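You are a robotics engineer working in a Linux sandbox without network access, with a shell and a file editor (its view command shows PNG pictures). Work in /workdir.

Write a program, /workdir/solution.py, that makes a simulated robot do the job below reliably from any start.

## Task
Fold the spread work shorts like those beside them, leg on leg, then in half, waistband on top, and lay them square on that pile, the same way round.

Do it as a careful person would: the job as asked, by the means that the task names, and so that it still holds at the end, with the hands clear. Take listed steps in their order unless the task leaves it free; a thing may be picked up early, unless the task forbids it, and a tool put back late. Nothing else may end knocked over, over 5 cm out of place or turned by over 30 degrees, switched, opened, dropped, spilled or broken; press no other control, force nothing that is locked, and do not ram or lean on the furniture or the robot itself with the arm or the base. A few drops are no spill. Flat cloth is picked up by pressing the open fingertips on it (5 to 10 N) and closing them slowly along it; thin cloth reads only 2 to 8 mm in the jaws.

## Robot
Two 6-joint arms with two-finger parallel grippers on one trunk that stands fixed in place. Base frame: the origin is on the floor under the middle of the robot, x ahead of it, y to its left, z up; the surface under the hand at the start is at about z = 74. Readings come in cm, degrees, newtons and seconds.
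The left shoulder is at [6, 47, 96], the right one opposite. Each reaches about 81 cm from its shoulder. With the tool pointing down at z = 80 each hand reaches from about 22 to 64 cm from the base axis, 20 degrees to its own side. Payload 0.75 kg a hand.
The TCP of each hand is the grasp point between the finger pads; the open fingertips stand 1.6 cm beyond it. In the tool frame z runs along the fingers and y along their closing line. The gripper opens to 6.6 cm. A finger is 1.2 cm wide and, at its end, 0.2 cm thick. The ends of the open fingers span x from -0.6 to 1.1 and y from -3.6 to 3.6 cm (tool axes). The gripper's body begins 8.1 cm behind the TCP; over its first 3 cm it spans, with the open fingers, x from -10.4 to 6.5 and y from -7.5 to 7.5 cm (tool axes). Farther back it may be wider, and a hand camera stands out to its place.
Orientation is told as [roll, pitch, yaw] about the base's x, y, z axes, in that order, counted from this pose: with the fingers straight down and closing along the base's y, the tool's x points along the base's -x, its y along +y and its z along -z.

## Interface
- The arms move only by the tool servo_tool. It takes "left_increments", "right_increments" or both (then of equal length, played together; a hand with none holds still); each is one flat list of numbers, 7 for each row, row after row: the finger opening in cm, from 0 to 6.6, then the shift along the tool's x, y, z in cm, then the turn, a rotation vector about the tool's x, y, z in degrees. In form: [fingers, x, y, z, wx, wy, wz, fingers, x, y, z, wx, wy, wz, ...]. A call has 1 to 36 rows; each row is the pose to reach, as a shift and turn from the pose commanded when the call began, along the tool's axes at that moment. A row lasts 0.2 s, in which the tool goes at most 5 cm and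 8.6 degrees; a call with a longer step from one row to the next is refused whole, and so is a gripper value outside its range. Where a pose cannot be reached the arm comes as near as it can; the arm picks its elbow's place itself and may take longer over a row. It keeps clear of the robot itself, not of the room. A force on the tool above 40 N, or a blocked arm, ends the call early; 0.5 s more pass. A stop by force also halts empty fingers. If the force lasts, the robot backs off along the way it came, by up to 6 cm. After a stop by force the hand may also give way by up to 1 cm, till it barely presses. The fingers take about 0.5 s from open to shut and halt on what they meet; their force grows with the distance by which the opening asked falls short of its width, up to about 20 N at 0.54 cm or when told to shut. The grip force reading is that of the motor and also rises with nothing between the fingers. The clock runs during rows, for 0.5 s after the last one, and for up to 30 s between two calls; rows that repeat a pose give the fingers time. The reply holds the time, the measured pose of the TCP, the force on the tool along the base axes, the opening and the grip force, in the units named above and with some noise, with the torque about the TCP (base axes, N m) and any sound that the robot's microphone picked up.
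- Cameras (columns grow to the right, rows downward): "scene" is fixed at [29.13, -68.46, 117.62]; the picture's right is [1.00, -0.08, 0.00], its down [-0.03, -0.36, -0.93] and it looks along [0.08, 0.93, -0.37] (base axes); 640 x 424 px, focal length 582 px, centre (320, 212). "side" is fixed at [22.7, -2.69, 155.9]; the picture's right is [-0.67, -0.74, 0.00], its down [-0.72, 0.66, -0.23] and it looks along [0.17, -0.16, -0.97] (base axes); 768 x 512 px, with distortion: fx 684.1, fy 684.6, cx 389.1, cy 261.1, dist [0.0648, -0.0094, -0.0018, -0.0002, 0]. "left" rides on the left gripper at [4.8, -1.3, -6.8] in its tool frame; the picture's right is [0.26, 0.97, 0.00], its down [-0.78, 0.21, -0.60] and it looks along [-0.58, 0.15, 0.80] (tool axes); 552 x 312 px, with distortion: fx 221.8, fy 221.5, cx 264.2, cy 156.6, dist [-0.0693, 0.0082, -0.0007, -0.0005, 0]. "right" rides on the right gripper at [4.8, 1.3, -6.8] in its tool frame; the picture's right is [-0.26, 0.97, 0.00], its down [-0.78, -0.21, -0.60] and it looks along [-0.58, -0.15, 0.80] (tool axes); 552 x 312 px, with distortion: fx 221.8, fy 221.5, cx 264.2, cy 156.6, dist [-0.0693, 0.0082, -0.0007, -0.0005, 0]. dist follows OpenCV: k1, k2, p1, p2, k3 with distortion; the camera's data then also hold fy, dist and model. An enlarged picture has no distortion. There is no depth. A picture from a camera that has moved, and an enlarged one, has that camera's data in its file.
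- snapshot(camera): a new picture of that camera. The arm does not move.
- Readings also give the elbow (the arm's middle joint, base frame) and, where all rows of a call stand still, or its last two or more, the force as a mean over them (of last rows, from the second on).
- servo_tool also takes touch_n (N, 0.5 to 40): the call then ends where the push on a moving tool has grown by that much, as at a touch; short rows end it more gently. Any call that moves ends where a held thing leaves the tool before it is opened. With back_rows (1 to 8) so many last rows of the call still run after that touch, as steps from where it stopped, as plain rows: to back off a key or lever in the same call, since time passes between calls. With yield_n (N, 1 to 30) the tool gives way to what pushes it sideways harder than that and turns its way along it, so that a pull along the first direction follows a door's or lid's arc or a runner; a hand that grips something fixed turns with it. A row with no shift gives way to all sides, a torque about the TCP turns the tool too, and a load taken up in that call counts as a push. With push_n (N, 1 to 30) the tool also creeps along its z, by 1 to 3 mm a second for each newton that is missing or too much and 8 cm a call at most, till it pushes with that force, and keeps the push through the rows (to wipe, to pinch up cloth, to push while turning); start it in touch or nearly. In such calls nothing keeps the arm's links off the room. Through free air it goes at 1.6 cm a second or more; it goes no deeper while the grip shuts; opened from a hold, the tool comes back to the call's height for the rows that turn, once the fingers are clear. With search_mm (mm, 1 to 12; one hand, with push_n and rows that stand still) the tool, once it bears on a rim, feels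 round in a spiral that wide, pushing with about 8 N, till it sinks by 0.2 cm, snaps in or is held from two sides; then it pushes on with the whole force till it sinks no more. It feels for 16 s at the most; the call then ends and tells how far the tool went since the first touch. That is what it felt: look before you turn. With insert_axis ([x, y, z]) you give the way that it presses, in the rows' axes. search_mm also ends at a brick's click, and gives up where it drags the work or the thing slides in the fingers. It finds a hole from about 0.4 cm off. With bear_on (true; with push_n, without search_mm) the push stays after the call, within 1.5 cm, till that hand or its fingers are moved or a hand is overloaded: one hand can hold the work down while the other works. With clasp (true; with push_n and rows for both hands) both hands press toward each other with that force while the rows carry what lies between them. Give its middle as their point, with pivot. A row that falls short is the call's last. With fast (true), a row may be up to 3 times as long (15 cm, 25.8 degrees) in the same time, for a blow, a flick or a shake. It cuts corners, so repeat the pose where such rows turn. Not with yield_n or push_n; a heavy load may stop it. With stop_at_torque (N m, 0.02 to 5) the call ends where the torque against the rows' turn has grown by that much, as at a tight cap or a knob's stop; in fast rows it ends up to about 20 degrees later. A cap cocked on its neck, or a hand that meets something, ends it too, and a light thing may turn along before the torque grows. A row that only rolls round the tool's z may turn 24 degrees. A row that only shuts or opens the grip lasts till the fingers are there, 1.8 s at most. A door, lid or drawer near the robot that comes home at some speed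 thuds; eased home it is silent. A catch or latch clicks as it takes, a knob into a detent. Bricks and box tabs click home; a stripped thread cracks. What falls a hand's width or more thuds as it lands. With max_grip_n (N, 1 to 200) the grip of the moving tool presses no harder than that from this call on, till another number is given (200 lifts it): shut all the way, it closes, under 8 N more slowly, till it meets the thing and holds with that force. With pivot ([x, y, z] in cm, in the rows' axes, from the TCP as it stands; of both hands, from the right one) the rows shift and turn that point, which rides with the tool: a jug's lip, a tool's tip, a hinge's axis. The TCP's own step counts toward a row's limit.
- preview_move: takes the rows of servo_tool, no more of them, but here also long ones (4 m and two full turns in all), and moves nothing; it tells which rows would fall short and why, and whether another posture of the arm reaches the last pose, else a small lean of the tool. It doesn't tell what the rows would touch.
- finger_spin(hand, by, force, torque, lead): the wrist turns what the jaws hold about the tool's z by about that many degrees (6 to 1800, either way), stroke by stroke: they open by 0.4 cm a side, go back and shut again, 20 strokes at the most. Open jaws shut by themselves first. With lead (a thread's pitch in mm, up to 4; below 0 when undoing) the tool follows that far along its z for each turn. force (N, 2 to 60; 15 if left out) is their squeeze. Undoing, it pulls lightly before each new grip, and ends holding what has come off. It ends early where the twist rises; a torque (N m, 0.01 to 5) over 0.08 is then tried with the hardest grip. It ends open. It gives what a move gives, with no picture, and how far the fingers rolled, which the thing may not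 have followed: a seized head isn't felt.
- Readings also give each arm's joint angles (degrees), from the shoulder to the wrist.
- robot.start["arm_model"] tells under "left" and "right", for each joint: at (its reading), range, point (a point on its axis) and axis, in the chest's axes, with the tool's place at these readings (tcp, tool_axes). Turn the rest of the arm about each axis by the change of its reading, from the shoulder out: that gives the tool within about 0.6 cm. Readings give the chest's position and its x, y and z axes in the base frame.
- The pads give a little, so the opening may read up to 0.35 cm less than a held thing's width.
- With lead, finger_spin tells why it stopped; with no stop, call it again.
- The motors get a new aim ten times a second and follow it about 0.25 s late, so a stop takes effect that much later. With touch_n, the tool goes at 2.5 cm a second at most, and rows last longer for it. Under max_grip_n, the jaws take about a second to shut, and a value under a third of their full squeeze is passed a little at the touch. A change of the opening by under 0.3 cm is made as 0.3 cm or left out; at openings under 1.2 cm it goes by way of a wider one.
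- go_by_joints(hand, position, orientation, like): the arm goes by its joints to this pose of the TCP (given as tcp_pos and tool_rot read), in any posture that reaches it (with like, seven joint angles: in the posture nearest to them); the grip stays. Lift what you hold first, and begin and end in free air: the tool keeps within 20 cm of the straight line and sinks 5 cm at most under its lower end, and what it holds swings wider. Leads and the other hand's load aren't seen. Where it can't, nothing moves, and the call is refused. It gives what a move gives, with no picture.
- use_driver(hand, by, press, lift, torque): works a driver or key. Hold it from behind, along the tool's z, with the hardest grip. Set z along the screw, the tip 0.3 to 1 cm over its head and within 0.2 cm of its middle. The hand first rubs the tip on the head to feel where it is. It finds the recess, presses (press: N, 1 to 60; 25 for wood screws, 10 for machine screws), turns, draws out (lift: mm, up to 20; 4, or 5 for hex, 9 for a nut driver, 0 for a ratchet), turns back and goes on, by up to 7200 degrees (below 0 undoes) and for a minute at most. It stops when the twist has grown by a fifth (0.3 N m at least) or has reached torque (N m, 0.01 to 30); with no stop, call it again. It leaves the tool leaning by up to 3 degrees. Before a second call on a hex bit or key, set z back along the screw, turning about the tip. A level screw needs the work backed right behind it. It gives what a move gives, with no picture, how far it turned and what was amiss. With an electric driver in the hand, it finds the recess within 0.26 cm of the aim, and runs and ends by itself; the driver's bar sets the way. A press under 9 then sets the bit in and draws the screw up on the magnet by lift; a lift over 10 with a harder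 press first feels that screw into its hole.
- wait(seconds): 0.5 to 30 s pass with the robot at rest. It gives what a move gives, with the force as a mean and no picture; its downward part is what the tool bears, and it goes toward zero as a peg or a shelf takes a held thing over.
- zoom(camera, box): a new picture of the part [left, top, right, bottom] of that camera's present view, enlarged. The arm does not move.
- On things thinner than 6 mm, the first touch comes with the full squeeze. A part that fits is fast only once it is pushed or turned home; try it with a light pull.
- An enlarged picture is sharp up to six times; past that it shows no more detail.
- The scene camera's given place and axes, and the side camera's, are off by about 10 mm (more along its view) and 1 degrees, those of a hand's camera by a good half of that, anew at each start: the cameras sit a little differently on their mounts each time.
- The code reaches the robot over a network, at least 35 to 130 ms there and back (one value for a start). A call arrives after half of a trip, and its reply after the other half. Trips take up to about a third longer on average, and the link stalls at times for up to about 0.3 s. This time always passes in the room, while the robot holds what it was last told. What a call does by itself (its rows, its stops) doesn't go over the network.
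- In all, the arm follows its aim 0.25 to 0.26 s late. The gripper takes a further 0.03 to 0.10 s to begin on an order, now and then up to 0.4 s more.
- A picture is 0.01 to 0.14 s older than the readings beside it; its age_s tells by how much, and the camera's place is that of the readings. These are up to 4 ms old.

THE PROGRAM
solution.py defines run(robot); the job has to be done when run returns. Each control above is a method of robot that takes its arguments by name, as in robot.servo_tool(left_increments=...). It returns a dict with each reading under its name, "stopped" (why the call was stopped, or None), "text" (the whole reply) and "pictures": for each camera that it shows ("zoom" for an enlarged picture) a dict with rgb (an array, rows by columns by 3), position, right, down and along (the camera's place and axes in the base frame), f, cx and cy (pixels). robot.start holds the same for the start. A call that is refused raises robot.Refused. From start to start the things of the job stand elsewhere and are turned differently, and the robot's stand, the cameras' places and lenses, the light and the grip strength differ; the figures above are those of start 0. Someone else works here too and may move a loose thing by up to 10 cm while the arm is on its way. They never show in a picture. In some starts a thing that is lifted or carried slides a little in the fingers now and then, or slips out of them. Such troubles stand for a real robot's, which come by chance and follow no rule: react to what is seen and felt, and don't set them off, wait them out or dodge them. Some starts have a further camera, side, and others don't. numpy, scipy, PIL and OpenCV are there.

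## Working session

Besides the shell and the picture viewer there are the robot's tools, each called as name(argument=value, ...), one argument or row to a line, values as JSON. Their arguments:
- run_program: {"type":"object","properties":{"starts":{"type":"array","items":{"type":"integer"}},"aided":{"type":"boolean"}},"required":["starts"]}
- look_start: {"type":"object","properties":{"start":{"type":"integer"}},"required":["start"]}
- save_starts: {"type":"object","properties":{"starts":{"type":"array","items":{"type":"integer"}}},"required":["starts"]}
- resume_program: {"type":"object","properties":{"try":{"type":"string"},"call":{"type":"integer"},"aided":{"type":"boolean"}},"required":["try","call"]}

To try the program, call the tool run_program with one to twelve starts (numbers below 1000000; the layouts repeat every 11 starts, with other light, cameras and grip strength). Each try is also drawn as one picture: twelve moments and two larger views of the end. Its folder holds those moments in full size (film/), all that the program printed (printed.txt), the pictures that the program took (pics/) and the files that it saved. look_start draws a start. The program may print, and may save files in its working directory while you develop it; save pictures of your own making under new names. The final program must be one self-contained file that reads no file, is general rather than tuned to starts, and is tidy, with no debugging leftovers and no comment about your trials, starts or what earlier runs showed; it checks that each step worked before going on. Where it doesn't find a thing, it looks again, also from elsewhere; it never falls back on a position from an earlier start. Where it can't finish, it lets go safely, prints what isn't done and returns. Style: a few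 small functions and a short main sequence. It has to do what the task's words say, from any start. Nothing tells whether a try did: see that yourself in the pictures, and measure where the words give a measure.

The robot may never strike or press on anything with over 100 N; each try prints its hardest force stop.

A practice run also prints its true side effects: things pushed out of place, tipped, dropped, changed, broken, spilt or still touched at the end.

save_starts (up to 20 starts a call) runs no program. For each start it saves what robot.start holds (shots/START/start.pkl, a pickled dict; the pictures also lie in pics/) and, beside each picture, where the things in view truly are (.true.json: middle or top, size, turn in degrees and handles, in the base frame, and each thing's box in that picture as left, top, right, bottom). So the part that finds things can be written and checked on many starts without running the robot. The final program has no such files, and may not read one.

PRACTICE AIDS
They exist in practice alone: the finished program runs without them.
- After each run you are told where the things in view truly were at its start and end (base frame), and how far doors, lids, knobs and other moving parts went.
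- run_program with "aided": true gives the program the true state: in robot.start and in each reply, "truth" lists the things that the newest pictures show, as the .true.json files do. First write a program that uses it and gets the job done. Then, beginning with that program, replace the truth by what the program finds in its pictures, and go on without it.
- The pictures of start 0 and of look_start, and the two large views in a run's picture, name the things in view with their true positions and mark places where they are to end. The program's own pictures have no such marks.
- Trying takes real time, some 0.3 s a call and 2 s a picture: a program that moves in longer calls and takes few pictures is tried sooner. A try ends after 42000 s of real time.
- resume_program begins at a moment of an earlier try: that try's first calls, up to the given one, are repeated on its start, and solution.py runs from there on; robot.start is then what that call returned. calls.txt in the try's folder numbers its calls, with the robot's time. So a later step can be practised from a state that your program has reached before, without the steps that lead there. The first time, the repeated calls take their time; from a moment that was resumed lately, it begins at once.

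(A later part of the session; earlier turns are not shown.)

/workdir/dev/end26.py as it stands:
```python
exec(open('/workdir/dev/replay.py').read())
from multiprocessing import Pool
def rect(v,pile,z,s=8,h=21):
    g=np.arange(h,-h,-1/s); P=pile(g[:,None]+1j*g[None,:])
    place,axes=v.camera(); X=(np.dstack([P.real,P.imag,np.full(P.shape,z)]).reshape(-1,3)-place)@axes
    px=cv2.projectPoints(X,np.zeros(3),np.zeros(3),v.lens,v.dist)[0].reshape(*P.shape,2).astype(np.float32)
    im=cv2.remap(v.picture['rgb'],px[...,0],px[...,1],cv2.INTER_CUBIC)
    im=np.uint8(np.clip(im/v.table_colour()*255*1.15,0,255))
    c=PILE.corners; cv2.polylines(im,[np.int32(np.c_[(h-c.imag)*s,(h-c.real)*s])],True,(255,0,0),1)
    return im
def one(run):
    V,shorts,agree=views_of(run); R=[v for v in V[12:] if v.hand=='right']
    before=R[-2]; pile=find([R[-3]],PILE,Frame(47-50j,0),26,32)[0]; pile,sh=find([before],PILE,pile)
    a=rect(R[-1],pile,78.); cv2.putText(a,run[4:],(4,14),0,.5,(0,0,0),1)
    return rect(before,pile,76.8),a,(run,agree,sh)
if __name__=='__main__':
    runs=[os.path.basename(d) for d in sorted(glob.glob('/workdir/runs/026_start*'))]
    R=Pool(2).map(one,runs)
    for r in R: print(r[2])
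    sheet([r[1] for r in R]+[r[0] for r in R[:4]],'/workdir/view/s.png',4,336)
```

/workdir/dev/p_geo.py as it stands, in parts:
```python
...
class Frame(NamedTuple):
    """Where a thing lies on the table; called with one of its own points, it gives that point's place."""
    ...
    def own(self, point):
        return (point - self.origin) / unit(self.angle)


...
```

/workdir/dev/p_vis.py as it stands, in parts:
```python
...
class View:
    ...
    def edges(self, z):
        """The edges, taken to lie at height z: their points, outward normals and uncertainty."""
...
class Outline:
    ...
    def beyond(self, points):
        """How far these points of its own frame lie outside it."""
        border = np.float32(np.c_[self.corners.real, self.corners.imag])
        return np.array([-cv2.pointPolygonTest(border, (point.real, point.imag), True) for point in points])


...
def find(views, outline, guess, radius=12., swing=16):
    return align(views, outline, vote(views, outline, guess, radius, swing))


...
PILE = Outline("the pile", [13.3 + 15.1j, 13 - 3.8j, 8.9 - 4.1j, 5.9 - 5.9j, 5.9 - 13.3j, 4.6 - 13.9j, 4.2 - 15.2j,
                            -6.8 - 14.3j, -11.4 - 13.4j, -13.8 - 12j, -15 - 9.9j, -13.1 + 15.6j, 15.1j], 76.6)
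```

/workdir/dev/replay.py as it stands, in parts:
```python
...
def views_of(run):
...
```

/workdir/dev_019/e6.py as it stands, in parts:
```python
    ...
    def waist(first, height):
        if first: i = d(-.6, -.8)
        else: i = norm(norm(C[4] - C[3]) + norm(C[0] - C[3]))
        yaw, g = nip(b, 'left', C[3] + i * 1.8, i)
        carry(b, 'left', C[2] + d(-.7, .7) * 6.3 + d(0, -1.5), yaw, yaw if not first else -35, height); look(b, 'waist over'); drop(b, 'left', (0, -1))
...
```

View /workdir/view/s.png

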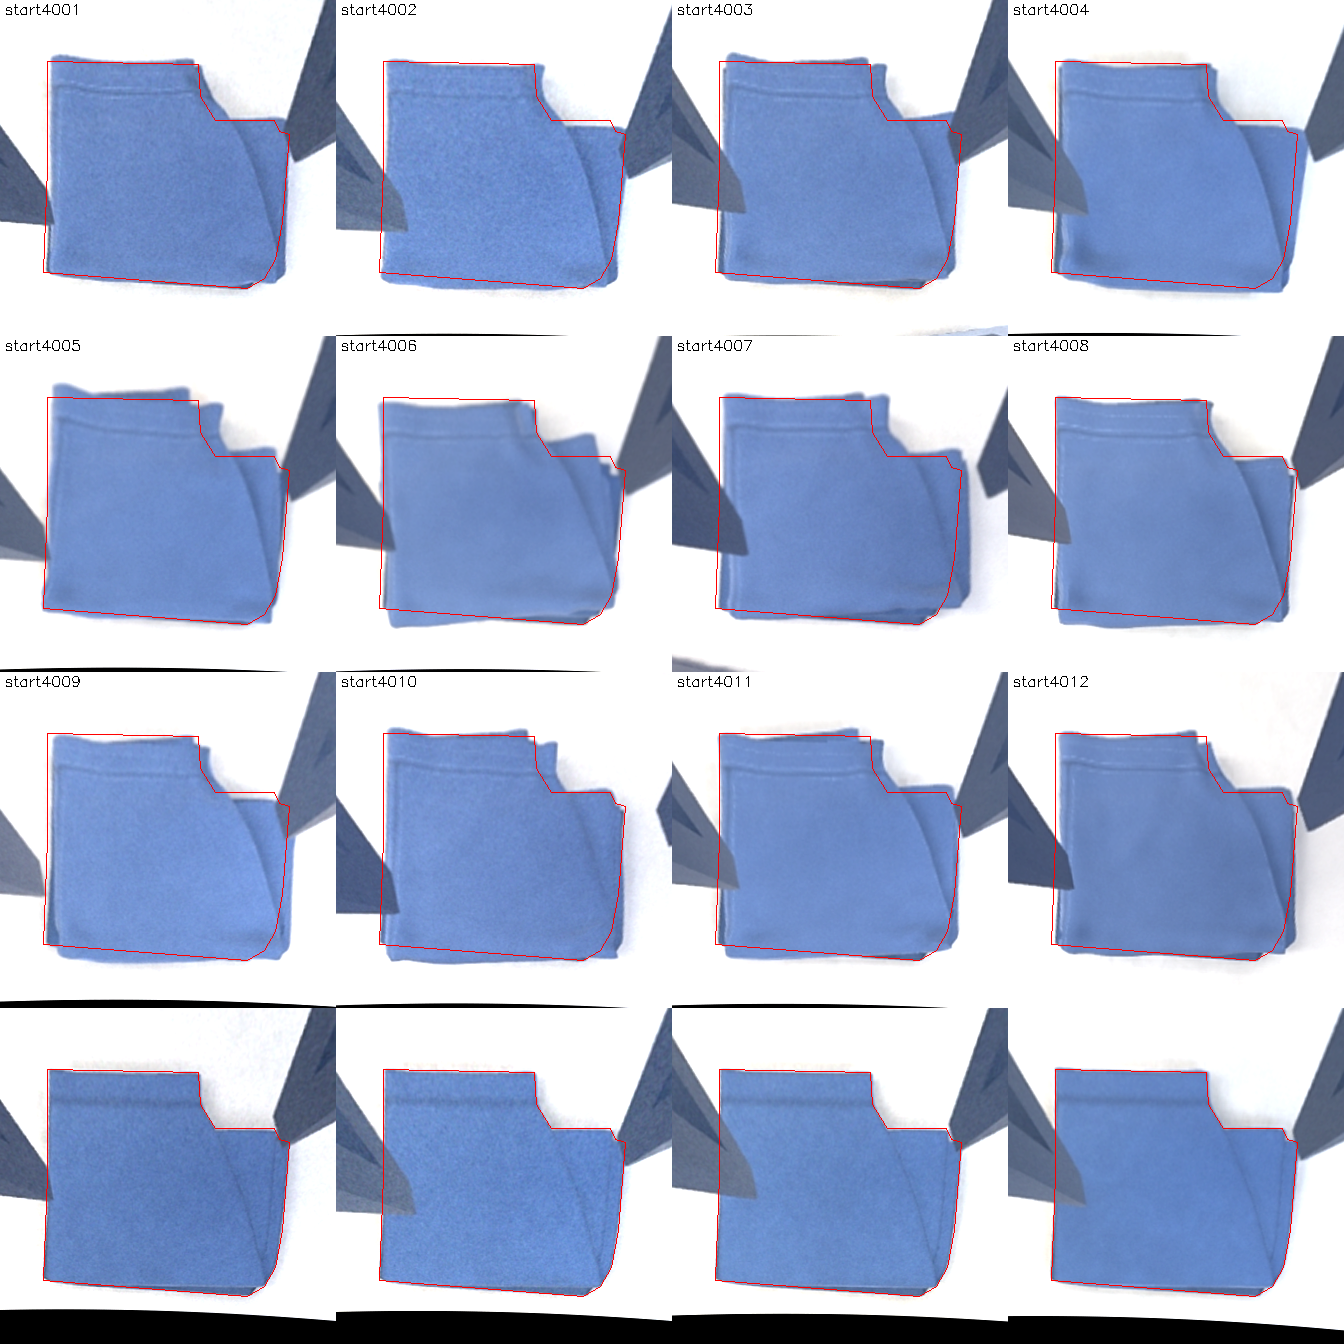

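```bash
cd /workdir; cat > dev/end26b.py <<'EOF'
exec(open('/workdir/dev/replay.py').read())
from multiprocessing import Pool
def ext(v,pile,z):
    p,n,d=v.edges(z); p=pile.own(p); k=(d<.8)&(abs(p.real)<21)&(abs(p.imag)<22); p=p[k]
    return np.array([p.real.max(),-p.real.min(),p.imag.max(),-p.imag.min()]),p
def one(run):
    V,shorts,agree=views_of(run); R=[v for v in V[12:] if v.hand=='right']
    pile=find([R[-3]],PILE,Frame(47-50j,0),26,32)[0]; pile,sh=find([R[-2]],PILE,pile)
    b,_=ext(R[-2],pile,76.6); a,p=ext(R[-1],pile,78.)
    return run,a-b,PILE.beyond(p).max(),''.join(v.hand[0] for v in V[12:])
if __name__=='__main__':
    runs=[os.path.basename(d) for d in sorted(glob.glob('/workdir/runs/026_start*'))]
    print('outermost edge beyond the bare pile: waistband, fold, centre fold, side | largest gap to its contour | looks')
    for r in Pool(2).map(one,runs): print(r[0],r[1],round(r[2],1),r[3])
EOF
OMP_NUM_THREADS=1 python3 dev/end26b.py
for d in runs/026_start*; do echo -n "${d##*start} "; awk '{printf "%s", ($4=="snapshot")?"|":"."}' $d/calls.txt | cut -c17-; echo; done | grep .
```

```text
outermost edge beyond the bare pile: waistband, fold, centre fold, side | largest gap to its contour | looks
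026_start4001 [ 0.7  0.1 -0.5 -0. ] 1.8 lrrllrlrrrllllr
026_start4002 [ 0.1  0.3 -0.1 -0.3] 1.7 lrrllrlrrrllllr
026_start4003 [ 0.8  0.1 -0.4 -0.4] 1.9 lrrlrlrrrllllr
026_start4004 [-0.1  0.6 -0.4  0.5] 1.9 lrrlrlrrrllllr
026_start4005 [ 1.3 -0.   0.1 -0.7] 2.9 lrrlrlrrrllllr
026_start4006 [-0.5  0.5  0.2 -0.3] 2.9 lrrlrlrrrllllr
026_start4007 [ 0.3  0.2 -0.5  1. ] 2.6 lrrlrlrrrllllr
026_start4008 [-0.1  0.6 -0.4 -0.7] 1.8 lrrlrlrrrllllr
026_start4009 [-0.4  0.5 -0.5  0.8] 2.4 lrrlrlrrrllllr
026_start4010 [ 0.1  0.5 -0.5 -0.4] 2.7 lrrlrlrrrllllr
026_start4011 [ 0.3  0.1 -0.4 -0.5] 1.5 lrrlrlrrrllllr
026_start4012 [ 0.3  0.1 -0.5 -0.3] 1.6 lrrllrlrrrllllr
4001 |.....||....|....|......|....|.....||.|.|..........|.|.|.|....|
4002 |.....||....|.....|......|....|....||.|.|..........|.|.|.|....|
4003 |.....||....|....|....|.....||.|.|..........|.|.|.|....|
4004 |.....||....|....|....|.....||.|.|..........|.|.|.|.....|
4005 |.....||....|....|....|.....||.|.|..........|.|.|.|.....|
4006 |.....||....|....|....|.....||.|.|..........|.|.|.|.....|
4007 |.....||....|....|....|....||.|.|..........|.|.|.|....|
4008 |.....||....|....|....|.....||.|.|...........|.|.|.|.....|
4009 |.....||....|.....|....|.....||.|.|..........|.|.|.|.....|
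4010 |.....||....|....|....|.....||.|.|..........|.|.|.|....|
4011 |.....||....|....|....|.....||.|.|..........|.|.|.|.....|
4012 |.....||....|.....|......|....|....||.|.|..........|.|.|.|....|
```

run_program(
  starts=[51234,62346,73458,84570,95682,106794,217906,329018,440130,551242,662354,773466],
)

```text
start 51234: the program ran to its end; ended at 117 s after 73 calls; force stops 0; side effects: none; picture: runs/028_start51234/film.png
truly, at the start (base frame, cm): blue work shorts middle [46.3, 7.0, 74.3], its own corners (two of the hem, then the upper outer ends) [[22.5, 38.7, 74.7], [22.5, -24.7, 74.6], [70.4, -12.9, 74.7], [70.4, 26.4, 75.1]], the middle of its top edge [70.5, 7.0, 74.2], 100% lying open
truly, at the end (base frame, cm): blue work shorts middle [48.1, -44.0, 78.2], its own corners (two of the hem, then the upper outer ends) [[49.5, -60.6, 77.3], [51.8, -61.4, 77.5], [62.6, -52.7, 77.4], [59.1, -53.9, 79.8]], the middle of its top edge [66.1, -37.2, 79.5], 31% lying open; folded blue shorts middle [49.7, -45.9, 76.4], turned -109.0 degrees; folded blue shorts middle [49.0, -44.3, 74.8], turned -112.0 degrees

start 62346: the program ran to its end; ended at 113 s after 71 calls; force stops 0; side effects: none; picture: runs/028_start62346/film.png
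truly, at the start (base frame, cm): blue work shorts middle [46.3, 7.0, 74.3], its own corners (two of the hem, then the upper outer ends) [[22.5, 38.7, 74.7], [22.5, -24.7, 74.6], [70.4, -12.9, 74.7], [70.4, 26.4, 75.1]], the middle of its top edge [70.5, 7.0, 74.2], 100% lying open
truly, at the end (base frame, cm): blue work shorts middle [40.7, -45.0, 78.2], its own corners (two of the hem, then the upper outer ends) [[44.5, -61.1, 77.3], [46.7, -61.9, 77.5], [56.4, -52.1, 77.4], [53.0, -53.5, 79.8]], the middle of its top edge [57.6, -35.5, 79.8], 31% lying open; folded blue shorts middle [43.6, -47.5, 76.4], turned -97.0 degrees; folded blue shorts middle [41.8, -46.6, 74.8], turned -100.0 degrees

start 73458: the program ran to its end; ended at 114 s after 73 calls; force stops 0; side effects: none; picture: runs/028_start73458/film.png
truly, at the start (base frame, cm): blue work shorts middle [46.3, -8.0, 74.3], its own corners (two of the hem, then the upper outer ends) [[22.5, 23.7, 74.7], [22.5, -39.7, 74.6], [70.5, -27.8, 74.7], [70.4, 11.5, 75.1]], the middle of its top edge [70.5, -8.0, 74.2], 100% lying open
truly, at the end (base frame, cm): blue work shorts middle [51.8, -59.0, 78.2], its own corners (two of the hem, then the upper outer ends) [[57.0, -74.4, 77.3], [58.9, -75.6, 77.6], [67.4, -64.3, 77.4], [64.7, -66.9, 79.5]], the middle of its top edge [67.9, -48.2, 79.3], 31% lying open; folded blue shorts middle [53.7, -60.1, 76.4], turned -95.0 degrees; folded blue shorts middle [51.8, -59.5, 74.8], turned -97.0 degrees

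start 84570: the program ran to its end; ended at 114 s after 74 calls; force stops 0; side effects: none; picture: runs/028_start84570/film.png
truly, at the start (base frame, cm): blue work shorts middle [46.3, 12.0, 74.3], its own corners (two of the hem, then the upper outer ends) [[22.5, 43.7, 74.7], [22.5, -19.7, 74.6], [70.4, -7.9, 74.7], [70.4, 31.4, 75.1]], the middle of its top edge [70.5, 12.0, 74.2], 100% lying open
truly, at the end (base frame, cm): blue work shorts middle [47.4, -40.5, 78.2], its own corners (two of the hem, then the upper outer ends) [[50.3, -56.9, 77.6], [51.8, -57.6, 79.0], [62.2, -48.2, 77.4], [59.0, -49.5, 79.8]], the middle of its top edge [64.6, -31.9, 79.5], 30% lying open; folded blue shorts middle [49.2, -42.6, 76.4], turned -105.0 degrees; folded blue shorts middle [48.1, -41.2, 74.8], turned -107.0 degrees

start 95682: the program ran to its end; ended at 116 s after 72 calls; force stops 0; side effects: none; picture: runs/028_start95682/film.png
truly, at the start (base frame, cm): blue work shorts middle [51.3, 12.0, 74.3], its own corners (two of the hem, then the upper outer ends) [[27.5, 43.7, 74.7], [27.5, -19.7, 74.6], [75.4, -7.9, 74.7], [75.4, 31.4, 75.1]], the middle of its top edge [75.5, 12.0, 74.2], 100% lying open
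truly, at the end (base frame, cm): blue work shorts middle [49.9, -42.0, 78.2], its own corners (two of the hem, then the upper outer ends) [[56.3, -56.9, 77.3], [58.7, -57.5, 78.0], [66.4, -46.1, 77.3], [63.2, -47.9, 79.9]], the middle of its top edge [64.6, -29.7, 79.6], 31% lying open; folded blue shorts middle [52.0, -43.3, 76.4], turned -89.0 degrees; folded blue shorts middle [50.0, -43.6, 74.8], turned -92.0 degrees

start 106794: the program ran to its end; ended at 113 s after 73 calls; force stops 0; side effects: none; picture: runs/028_start106794/film.png
truly, at the start (base frame, cm): blue work shorts middle [43.1, 7.4, 74.3], its own corners (two of the hem, then the upper outer ends) [[19.8, 39.4, 74.7], [18.9, -24.0, 74.6], [67.0, -12.8, 74.7], [67.5, 26.5, 75.1]], the middle of its top edge [67.3, 7.0, 74.2], 100% lying open
truly, at the end (base frame, cm): blue work shorts middle [39.1, -51.7, 78.2], its own corners (two of the hem, then the upper outer ends) [[46.9, -65.8, 77.3], [47.8, -67.1, 78.5], [55.8, -54.8, 77.4], [53.1, -56.6, 80.0]], the middle of its top edge [53.4, -38.3, 79.4], 31% lying open; folded blue shorts middle [41.3, -52.9, 76.4], turned -86.0 degrees; folded blue shorts middle [39.4, -52.9, 74.8], turned -88.0 degrees

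start 217906: the program ran to its end; ended at 129 s after 81 calls; force stops 0; side effects: none; picture: runs/028_start217906/film.png
truly, at the start (base frame, cm): blue work shorts middle [46.3, 7.0, 74.3], its own corners (two of the hem, then the upper outer ends) [[22.5, 38.7, 74.7], [22.5, -24.7, 74.6], [70.4, -12.9, 74.7], [70.4, 26.4, 75.1]], the middle of its top edge [70.5, 7.0, 74.2], 100% lying open; folded blue shorts middle [49.7, -45.9, 76.4], turned -109.0 degrees; folded blue shorts middle [49.0, -44.3, 74.8], turned -112.0 degrees
truly, at the end (base frame, cm): blue work shorts middle [48.2, -43.7, 78.2], its own corners (two of the hem, then the upper outer ends) [[48.9, -59.0, 77.3], [50.6, -61.4, 77.4], [62.3, -53.3, 77.4], [59.2, -53.4, 80.1]], the middle of its top edge [66.6, -36.7, 79.4], 31% lying open; folded blue shorts middle [49.7, -45.9, 76.4], turned -109.0 degrees; folded blue shorts middle [49.0, -44.3, 74.8], turned -112.0 degrees

start 329018: the program ran to its end; ended at 113 s after 72 calls; force stops 0; side effects: none; picture: runs/028_start329018/film.png
truly, at the start (base frame, cm): blue work shorts middle [46.3, -8.0, 74.3], its own corners (two of the hem, then the upper outer ends) [[22.5, 23.7, 74.7], [22.5, -39.7, 74.6], [70.4, -27.9, 74.7], [70.4, 11.4, 75.1]], the middle of its top edge [70.5, -8.0, 74.2], 100% lying open
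truly, at the end (base frame, cm): blue work shorts middle [42.0, -63.5, 78.2], its own corners (two of the hem, then the upper outer ends) [[47.0, -79.9, 77.0], [49.0, -80.6, 77.7], [57.7, -68.9, 77.3], [55.6, -69.0, 80.3]], the middle of its top edge [57.5, -50.9, 78.9], 30% lying open; folded blue shorts middle [43.8, -64.2, 76.4], turned -89.0 degrees; folded blue shorts middle [41.8, -64.4, 74.8], turned -92.0 degrees

start 440130: the program ran to its end; ended at 113 s after 73 calls; force stops 0; side effects: none; picture: runs/028_start440130/film.png
truly, at the start (base frame, cm): blue work shorts middle [46.3, 7.0, 74.3], its own corners (two of the hem, then the upper outer ends) [[22.5, 38.7, 74.7], [22.5, -24.7, 74.6], [70.5, -12.8, 74.7], [70.4, 26.5, 75.1]], the middle of its top edge [70.5, 7.0, 74.2], 100% lying open
truly, at the end (base frame, cm): blue work shorts middle [42.0, -46.1, 78.2], its own corners (two of the hem, then the upper outer ends) [[45.7, -62.8, 77.8], [48.1, -62.8, 77.7], [57.4, -52.7, 77.3], [54.3, -54.5, 79.9]], the middle of its top edge [58.3, -36.2, 79.6], 31% lying open; folded blue shorts middle [43.6, -47.4, 76.4], turned -97.0 degrees; folded blue shorts middle [41.8, -46.6, 74.8], turned -100.0 degrees

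start 551242: the program ran to its end; ended at 111 s after 72 calls; force stops 0; side effects: none; picture: runs/028_start551242/film.png
truly, at the start (base frame, cm): blue work shorts middle [46.3, 7.0, 74.3], its own corners (two of the hem, then the upper outer ends) [[22.5, 38.7, 74.7], [22.5, -24.7, 74.6], [70.4, -12.9, 74.7], [70.4, 26.4, 75.1]], the middle of its top edge [70.5, 7.0, 74.2], 100% lying open
truly, at the end (base frame, cm): blue work shorts middle [38.6, -42.3, 78.2], its own corners (two of the hem, then the upper outer ends) [[41.6, -59.0, 77.4], [43.7, -59.9, 77.8], [54.0, -48.8, 77.4], [51.4, -50.1, 80.0]], the middle of its top edge [55.3, -31.6, 79.0], 31% lying open; folded blue shorts middle [40.9, -44.2, 76.4], turned -99.0 degrees; folded blue shorts middle [39.3, -43.2, 74.8], turned -101.0 degrees

start 662354: the program ran to its end; ended at 116 s after 73 calls; force stops 0; side effects: none; picture: runs/028_start662354/film.png
truly, at the start (base frame, cm): blue work shorts middle [46.3, -8.0, 74.3], its own corners (two of the hem, then the upper outer ends) [[22.5, 23.7, 74.7], [22.5, -39.7, 74.6], [70.4, -27.9, 74.7], [70.4, 11.4, 75.1]], the middle of its top edge [70.5, -8.0, 74.2], 100% lying open; folded blue shorts middle [53.7, -60.1, 76.4], turned -95.0 degrees; folded blue shorts middle [51.7, -59.5, 74.8], turned -97.0 degrees
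truly, at the end (base frame, cm): blue work shorts middle [52.0, -58.9, 78.1], its own corners (two of the hem, then the upper outer ends) [[54.2, -75.7, 77.3], [57.3, -76.6, 77.4], [67.0, -66.1, 77.4], [64.9, -65.7, 80.1]], the middle of its top edge [69.2, -48.1, 79.2], 31% lying open; folded blue shorts middle [53.7, -60.1, 76.4], turned -95.0 degrees; folded blue shorts middle [51.7, -59.5, 74.8], turned -97.0 degrees

start 773466: the program ran to its end; ended at 116 s after 73 calls; force stops 0; side effects: none; picture: runs/028_start773466/film.png
truly, at the start (base frame, cm): blue work shorts middle [51.3, 12.0, 74.3], its own corners (two of the hem, then the upper outer ends) [[27.5, 43.7, 74.7], [27.5, -19.7, 74.6], [75.4, -7.9, 74.7], [75.4, 31.4, 75.1]], the middle of its top edge [75.5, 12.0, 74.2], 100% lying open
truly, at the end (base frame, cm): blue work shorts middle [53.4, -39.1, 78.2], its own corners (two of the hem, then the upper outer ends) [[63.2, -53.4, 77.3], [65.6, -53.0, 77.7], [70.0, -38.9, 77.3], [67.6, -41.9, 79.8]], the middle of its top edge [64.4, -23.4, 79.5], 31% lying open; folded blue shorts middle [55.5, -39.9, 76.4], turned -75.0 degrees; folded blue shorts middle [53.5, -39.5, 74.8], turned -77.0 degrees
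```

save_starts(
  starts=[51234,62346,73458,84570,95682,106794,217906,329018,440130,551242,662354,773466],
)

```text
shots/51234: start.pkl, pics/000_scene.true.json, pics/000_right.true.json, pics/000_left.true.json, pics/000_side.true.json
shots/62346: start.pkl, pics/000_scene.true.json, pics/000_right.true.json, pics/000_left.true.json, pics/000_side.true.json
shots/73458: start.pkl, pics/000_scene.true.json, pics/000_right.true.json, pics/000_left.true.json, pics/000_side.true.json
shots/84570: start.pkl, pics/000_scene.true.json, pics/000_right.true.json, pics/000_left.true.json, pics/000_side.true.json
shots/95682: start.pkl, pics/000_scene.true.json, pics/000_right.true.json, pics/000_left.true.json, pics/000_side.true.json
shots/106794: start.pkl, pics/000_scene.true.json, pics/000_right.true.json, pics/000_left.true.json, pics/000_side.true.json
shots/217906: start.pkl, pics/000_scene.true.json, pics/000_right.true.json, pics/000_left.true.json, pics/000_side.true.json
shots/329018: start.pkl, pics/000_scene.true.json, pics/000_right.true.json, pics/000_left.true.json, pics/000_side.true.json
shots/440130: start.pkl, pics/000_scene.true.json, pics/000_right.true.json, pics/000_left.true.json, pics/000_side.true.json
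shots/551242: start.pkl, pics/000_scene.true.json, pics/000_right.true.json, pics/000_left.true.json, pics/000_side.true.json
shots/662354: start.pkl, pics/000_scene.true.json, pics/000_right.true.json, pics/000_left.true.json, pics/000_side.true.json
shots/773466: start.pkl, pics/000_scene.true.json, pics/000_right.true.json, pics/000_left.true.json, pics/000_side.true.json
```

```bash
cd /workdir; for d in runs/028_start*; do echo -n "${d##*start} printed=[$(cat $d/printed.txt)] "; awk '{printf "%s", ($4=="snapshot")?"|":"."}' $d/calls.txt | cut -c17-; echo; done | grep .
python3 - <<'EOF'
import numpy as np
D={51234:([48.1,-44.0],[[49.5,-60.6],[51.8,-61.4],[62.6,-52.7],[59.1,-53.9]],[66.1,-37.2],[49.7,-45.9,-109]),
62346:([40.7,-45.0],[[44.5,-61.1],[46.7,-61.9],[56.4,-52.1],[53.0,-53.5]],[57.6,-35.5],[43.6,-47.5,-97]),
73458:([51.8,-59.0],[[57.0,-74.4],[58.9,-75.6],[67.4,-64.3],[64.7,-66.9]],[67.9,-48.2],[53.7,-60.1,-95]),
84570:([47.4,-40.5],[[50.3,-56.9],[51.8,-57.6],[62.2,-48.2],[59.0,-49.5]],[64.6,-31.9],[49.2,-42.6,-105]),
95682:([49.9,-42.0],[[56.3,-56.9],[58.7,-57.5],[66.4,-46.1],[63.2,-47.9]],[64.6,-29.7],[52.0,-43.3,-89]),
106794:([39.1,-51.7],[[46.9,-65.8],[47.8,-67.1],[55.8,-54.8],[53.1,-56.6]],[53.4,-38.3],[41.3,-52.9,-86]),
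217906:([48.2,-43.7],[[48.9,-59.0],[50.6,-61.4],[62.3,-53.3],[59.2,-53.4]],[66.6,-36.7],[49.7,-45.9,-109]),
329018:([42.0,-63.5],[[47.0,-79.9],[49.0,-80.6],[57.7,-68.9],[55.6,-69.0]],[57.5,-50.9],[43.8,-64.2,-89]),
440130:([42.0,-46.1],[[45.7,-62.8],[48.1,-62.8],[57.4,-52.7],[54.3,-54.5]],[58.3,-36.2],[43.6,-47.4,-97]),
551242:([38.6,-42.3],[[41.6,-59.0],[43.7,-59.9],[54.0,-48.8],[51.4,-50.1]],[55.3,-31.6],[40.9,-44.2,-99]),
662354:([52.0,-58.9],[[54.2,-75.7],[57.3,-76.6],[67.0,-66.1],[64.9,-65.7]],[69.2,-48.1],[53.7,-60.1,-95]),
773466:([53.4,-39.1],[[63.2,-53.4],[65.6,-53.0],[70.0,-38.9],[67.6,-41.9]],[64.4,-23.4],[55.5,-39.9,-75])}
c=lambda p:complex(p[0],p[1]); f=lambda z:f'({z.real:5.1f},{z.imag:5.1f})'
print(' start middle        hem           hem           waist(low)    waist(top)    neck          out  skew')
for s,(m,C,n,P) in D.items():
    own=lambda p:(c(p)-c(P))/np.exp(1j*np.radians(P[2]+90)); pts=[own(p) for p in C+[n]]
    out=max(max(abs(p.real)-13.9,abs(p.imag)-15.85) for p in pts)
    print(f'{s:6d}',f(own(m)),*map(f,pts),f'{out:4.1f}',f'{np.degrees(np.angle(pts[4]-pts[2]))-90:5.1f}')
EOF
```

```text
106794 printed=[] |.....||....|.....|....|.....||.|.|..........|.|.|.|....|
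217906 printed=[] |.....||....|.....|......|....|.....||.|.|..........|.|.|.|.....|
329018 printed=[] |.....||....|....|....|....||.|.|..........|.|.|.|.....|
440130 printed=[] |.....||....|....|....|.....||.|.|..........|.|.|.|.....|
51234 printed=[] |.....||....|....|....|.....||.|.|..........|.|.|.|.....|
551242 printed=[] |.....||....|....|....|....||.|.|..........|.|.|.|.....|
62346 printed=[] |.....||....|....|....|....||.|.|..........|.|.|.|....|
662354 printed=[] |.....||....|.....|....|....||.|.|..........|.|.|.|.....|
73458 printed=[] |.....||....|.....|....|....||.|.|..........|.|.|.|.....|
773466 printed=[] |.....||....|....|....|.....||.|.|..........|.|.|.|.....|
84570 printed=[] |.....||....|.....|....|.....||.|.|..........|.|.|.|.....|
95682 printed=[] |.....||....|....|....|....||.|.|..........|.|.|.|.....|
 start middle        hem           hem           waist(low)    waist(top)    neck          out  skew
 51234 ( -2.1,  1.3) (  4.6,-14.0) (  7.0,-14.0) ( 14.4, -2.2) ( 11.5, -4.5) ( 12.7, 13.6)  0.5   6.3
 62346 ( -3.2,  2.1) (  2.6,-13.4) (  4.8,-13.9) ( 13.3, -3.0) ( 10.1, -4.8) ( 12.4, 13.6) -0.6   2.9
 73458 ( -2.0,  0.9) (  4.5,-14.0) (  6.5,-15.0) ( 14.0, -3.0) ( 11.6, -5.8) ( 13.1, 13.1)  0.1   3.2
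 84570 ( -2.3,  1.6) (  4.8,-13.5) (  6.4,-13.8) ( 14.0, -2.0) ( 11.3, -4.1) ( 12.1, 14.3)  0.1   6.6
 95682 ( -2.1,  1.3) (  4.1,-13.7) (  6.5,-14.3) ( 14.3, -3.1) ( 11.1, -4.8) ( 12.8, 13.4)  0.4   5.3
106794 ( -2.1,  1.4) (  4.7,-13.3) (  5.5,-14.6) ( 14.3, -2.9) ( 11.5, -4.5) ( 13.1, 13.7)  0.4   4.3
217906 ( -2.1,  1.6) (  3.5,-12.6) (  5.9,-14.4) ( 14.3, -2.9) ( 11.4, -4.0) ( 13.0, 14.2)  0.4   4.5
329018 ( -1.8,  0.7) (  2.9,-15.8) (  4.9,-16.5) ( 13.8, -4.9) ( 11.7, -5.0) ( 13.9, 13.1)  0.6  -0.4
440130 ( -1.7,  1.1) (  4.0,-15.0) (  6.3,-14.7) ( 14.3, -3.6) ( 11.5, -5.7) ( 13.2, 12.9)  0.4   3.9
551242 ( -2.6,  1.5) (  3.0,-14.5) (  5.2,-15.1) ( 13.7, -2.5) ( 11.3, -4.2) ( 12.3, 14.7) -0.2   4.7
662354 ( -1.8,  1.0) (  1.9,-15.5) (  5.0,-16.1) ( 13.8, -4.8) ( 11.6, -4.6) ( 14.4, 13.3)  0.5  -2.0
773466 ( -1.8,  1.3) (  3.9,-15.0) (  6.4,-15.3) ( 14.3, -2.8) ( 11.2, -5.1) ( 12.9, 13.6)  0.4   4.9
```

```bash
cd /workdir; sed -i "s/026_start/028_start/" dev/end26.py dev/end26b.py; sed -i "s/+\[r\[0\] for r in R\[:4\]\]//" dev/end26.py; OMP_NUM_THREADS=1 python3 dev/end26.py >/dev/null; OMP_NUM_THREADS=1 python3 dev/end26b.py; cmp solution.py runs/028_start51234/solution.py && echo "solution.py is the tried file"; grep -n "open(\|pickle\|truth\|print(" solution.py
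```

```text
outermost edge beyond the bare pile: waistband, fold, centre fold, side | largest gap to its contour | looks
028_start106794 [ 0.6 -0.  -0.6 -1.9] 1.4 lrrlrlrrrllllr
028_start217906 [ 0.4  0.1 -0.4 -0.6] 1.4 lrrllrlrrrllllr
028_start329018 [ 1.1  0.1 -0.4  1. ] 2.0 lrrlrlrrrllllr
028_start440130 [ 0.8  0.2 -0.4  0.3] 2.4 lrrlrlrrrllllr
028_start51234 [ 0.2  0.3 -0.4 -0.1] 1.7 lrrlrlrrrllllr
028_start551242 [-0.4  0.  -0.3  0.1] 2.1 lrrlrlrrrllllr
028_start62346 [ 0.3  0.8  0.4 -0.5] 1.9 lrrlrlrrrllllr
028_start662354 [ 1.9  0.  -0.3  0.7] 2.3 lrrlrlrrrllllr
028_start73458 [ 0.6  0.1 -0.5  0.3] 2.5 lrrlrlrrrllllr
028_start773466 [ 0.3 -0.  -0.4 -0. ] 1.7 lrrlrlrrrllllr
028_start84570 [-0.1  0.2 -0.6  0.1] 1.8 lrrlrlrrrllllr
028_start95682 [ 0.5  0.1 -0.5 -0.4] 1.5 lrrlrlrrrllllr
solution.py is the tried file
842:        print(f"Not done: {', '.join(undone)} ({trouble})")
```

View /workdir/view/s.png

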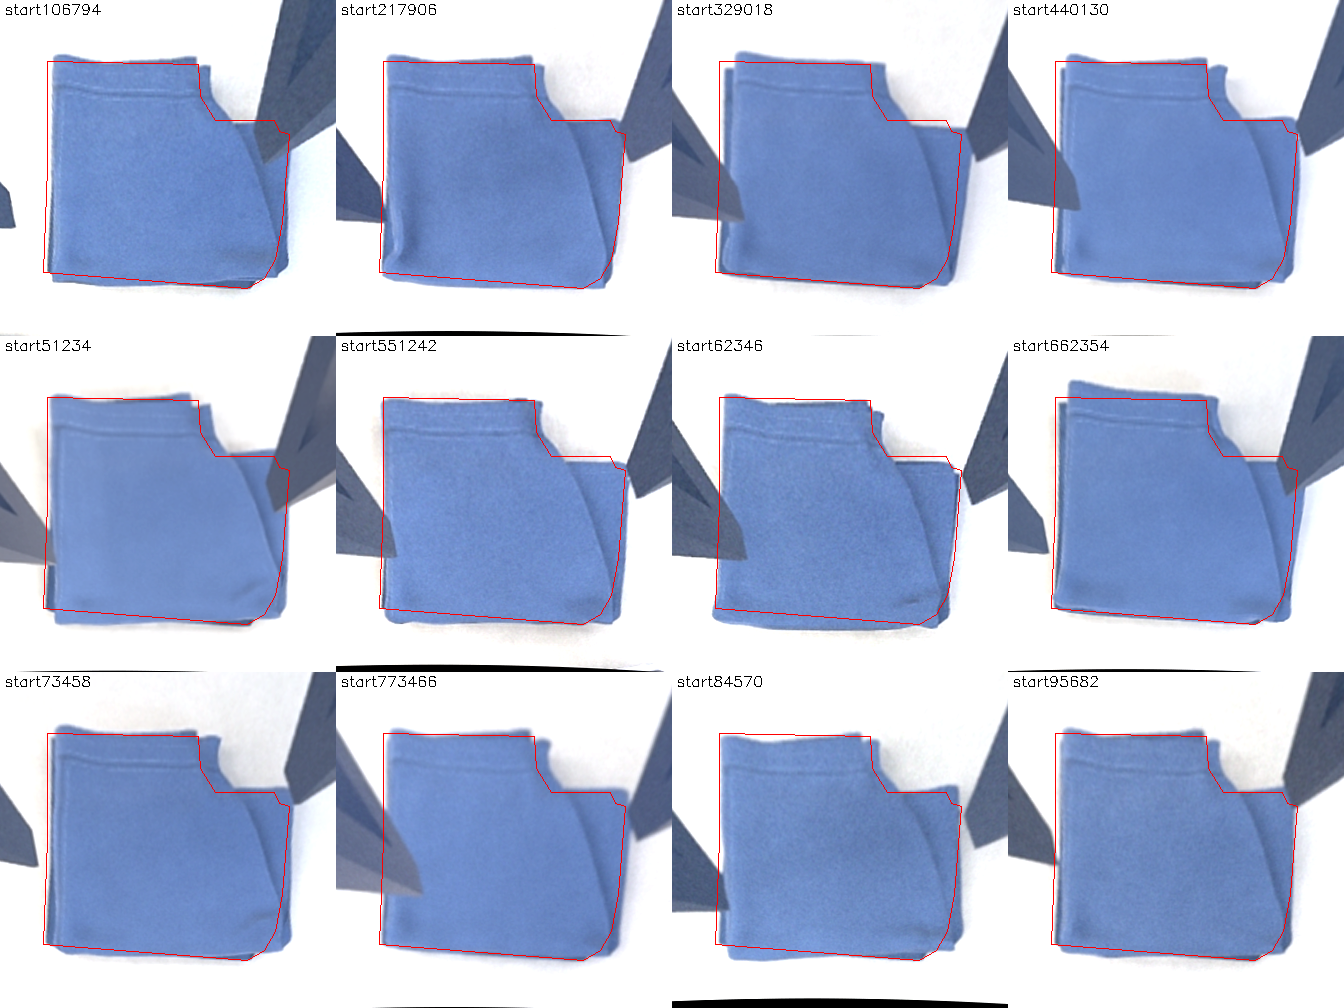

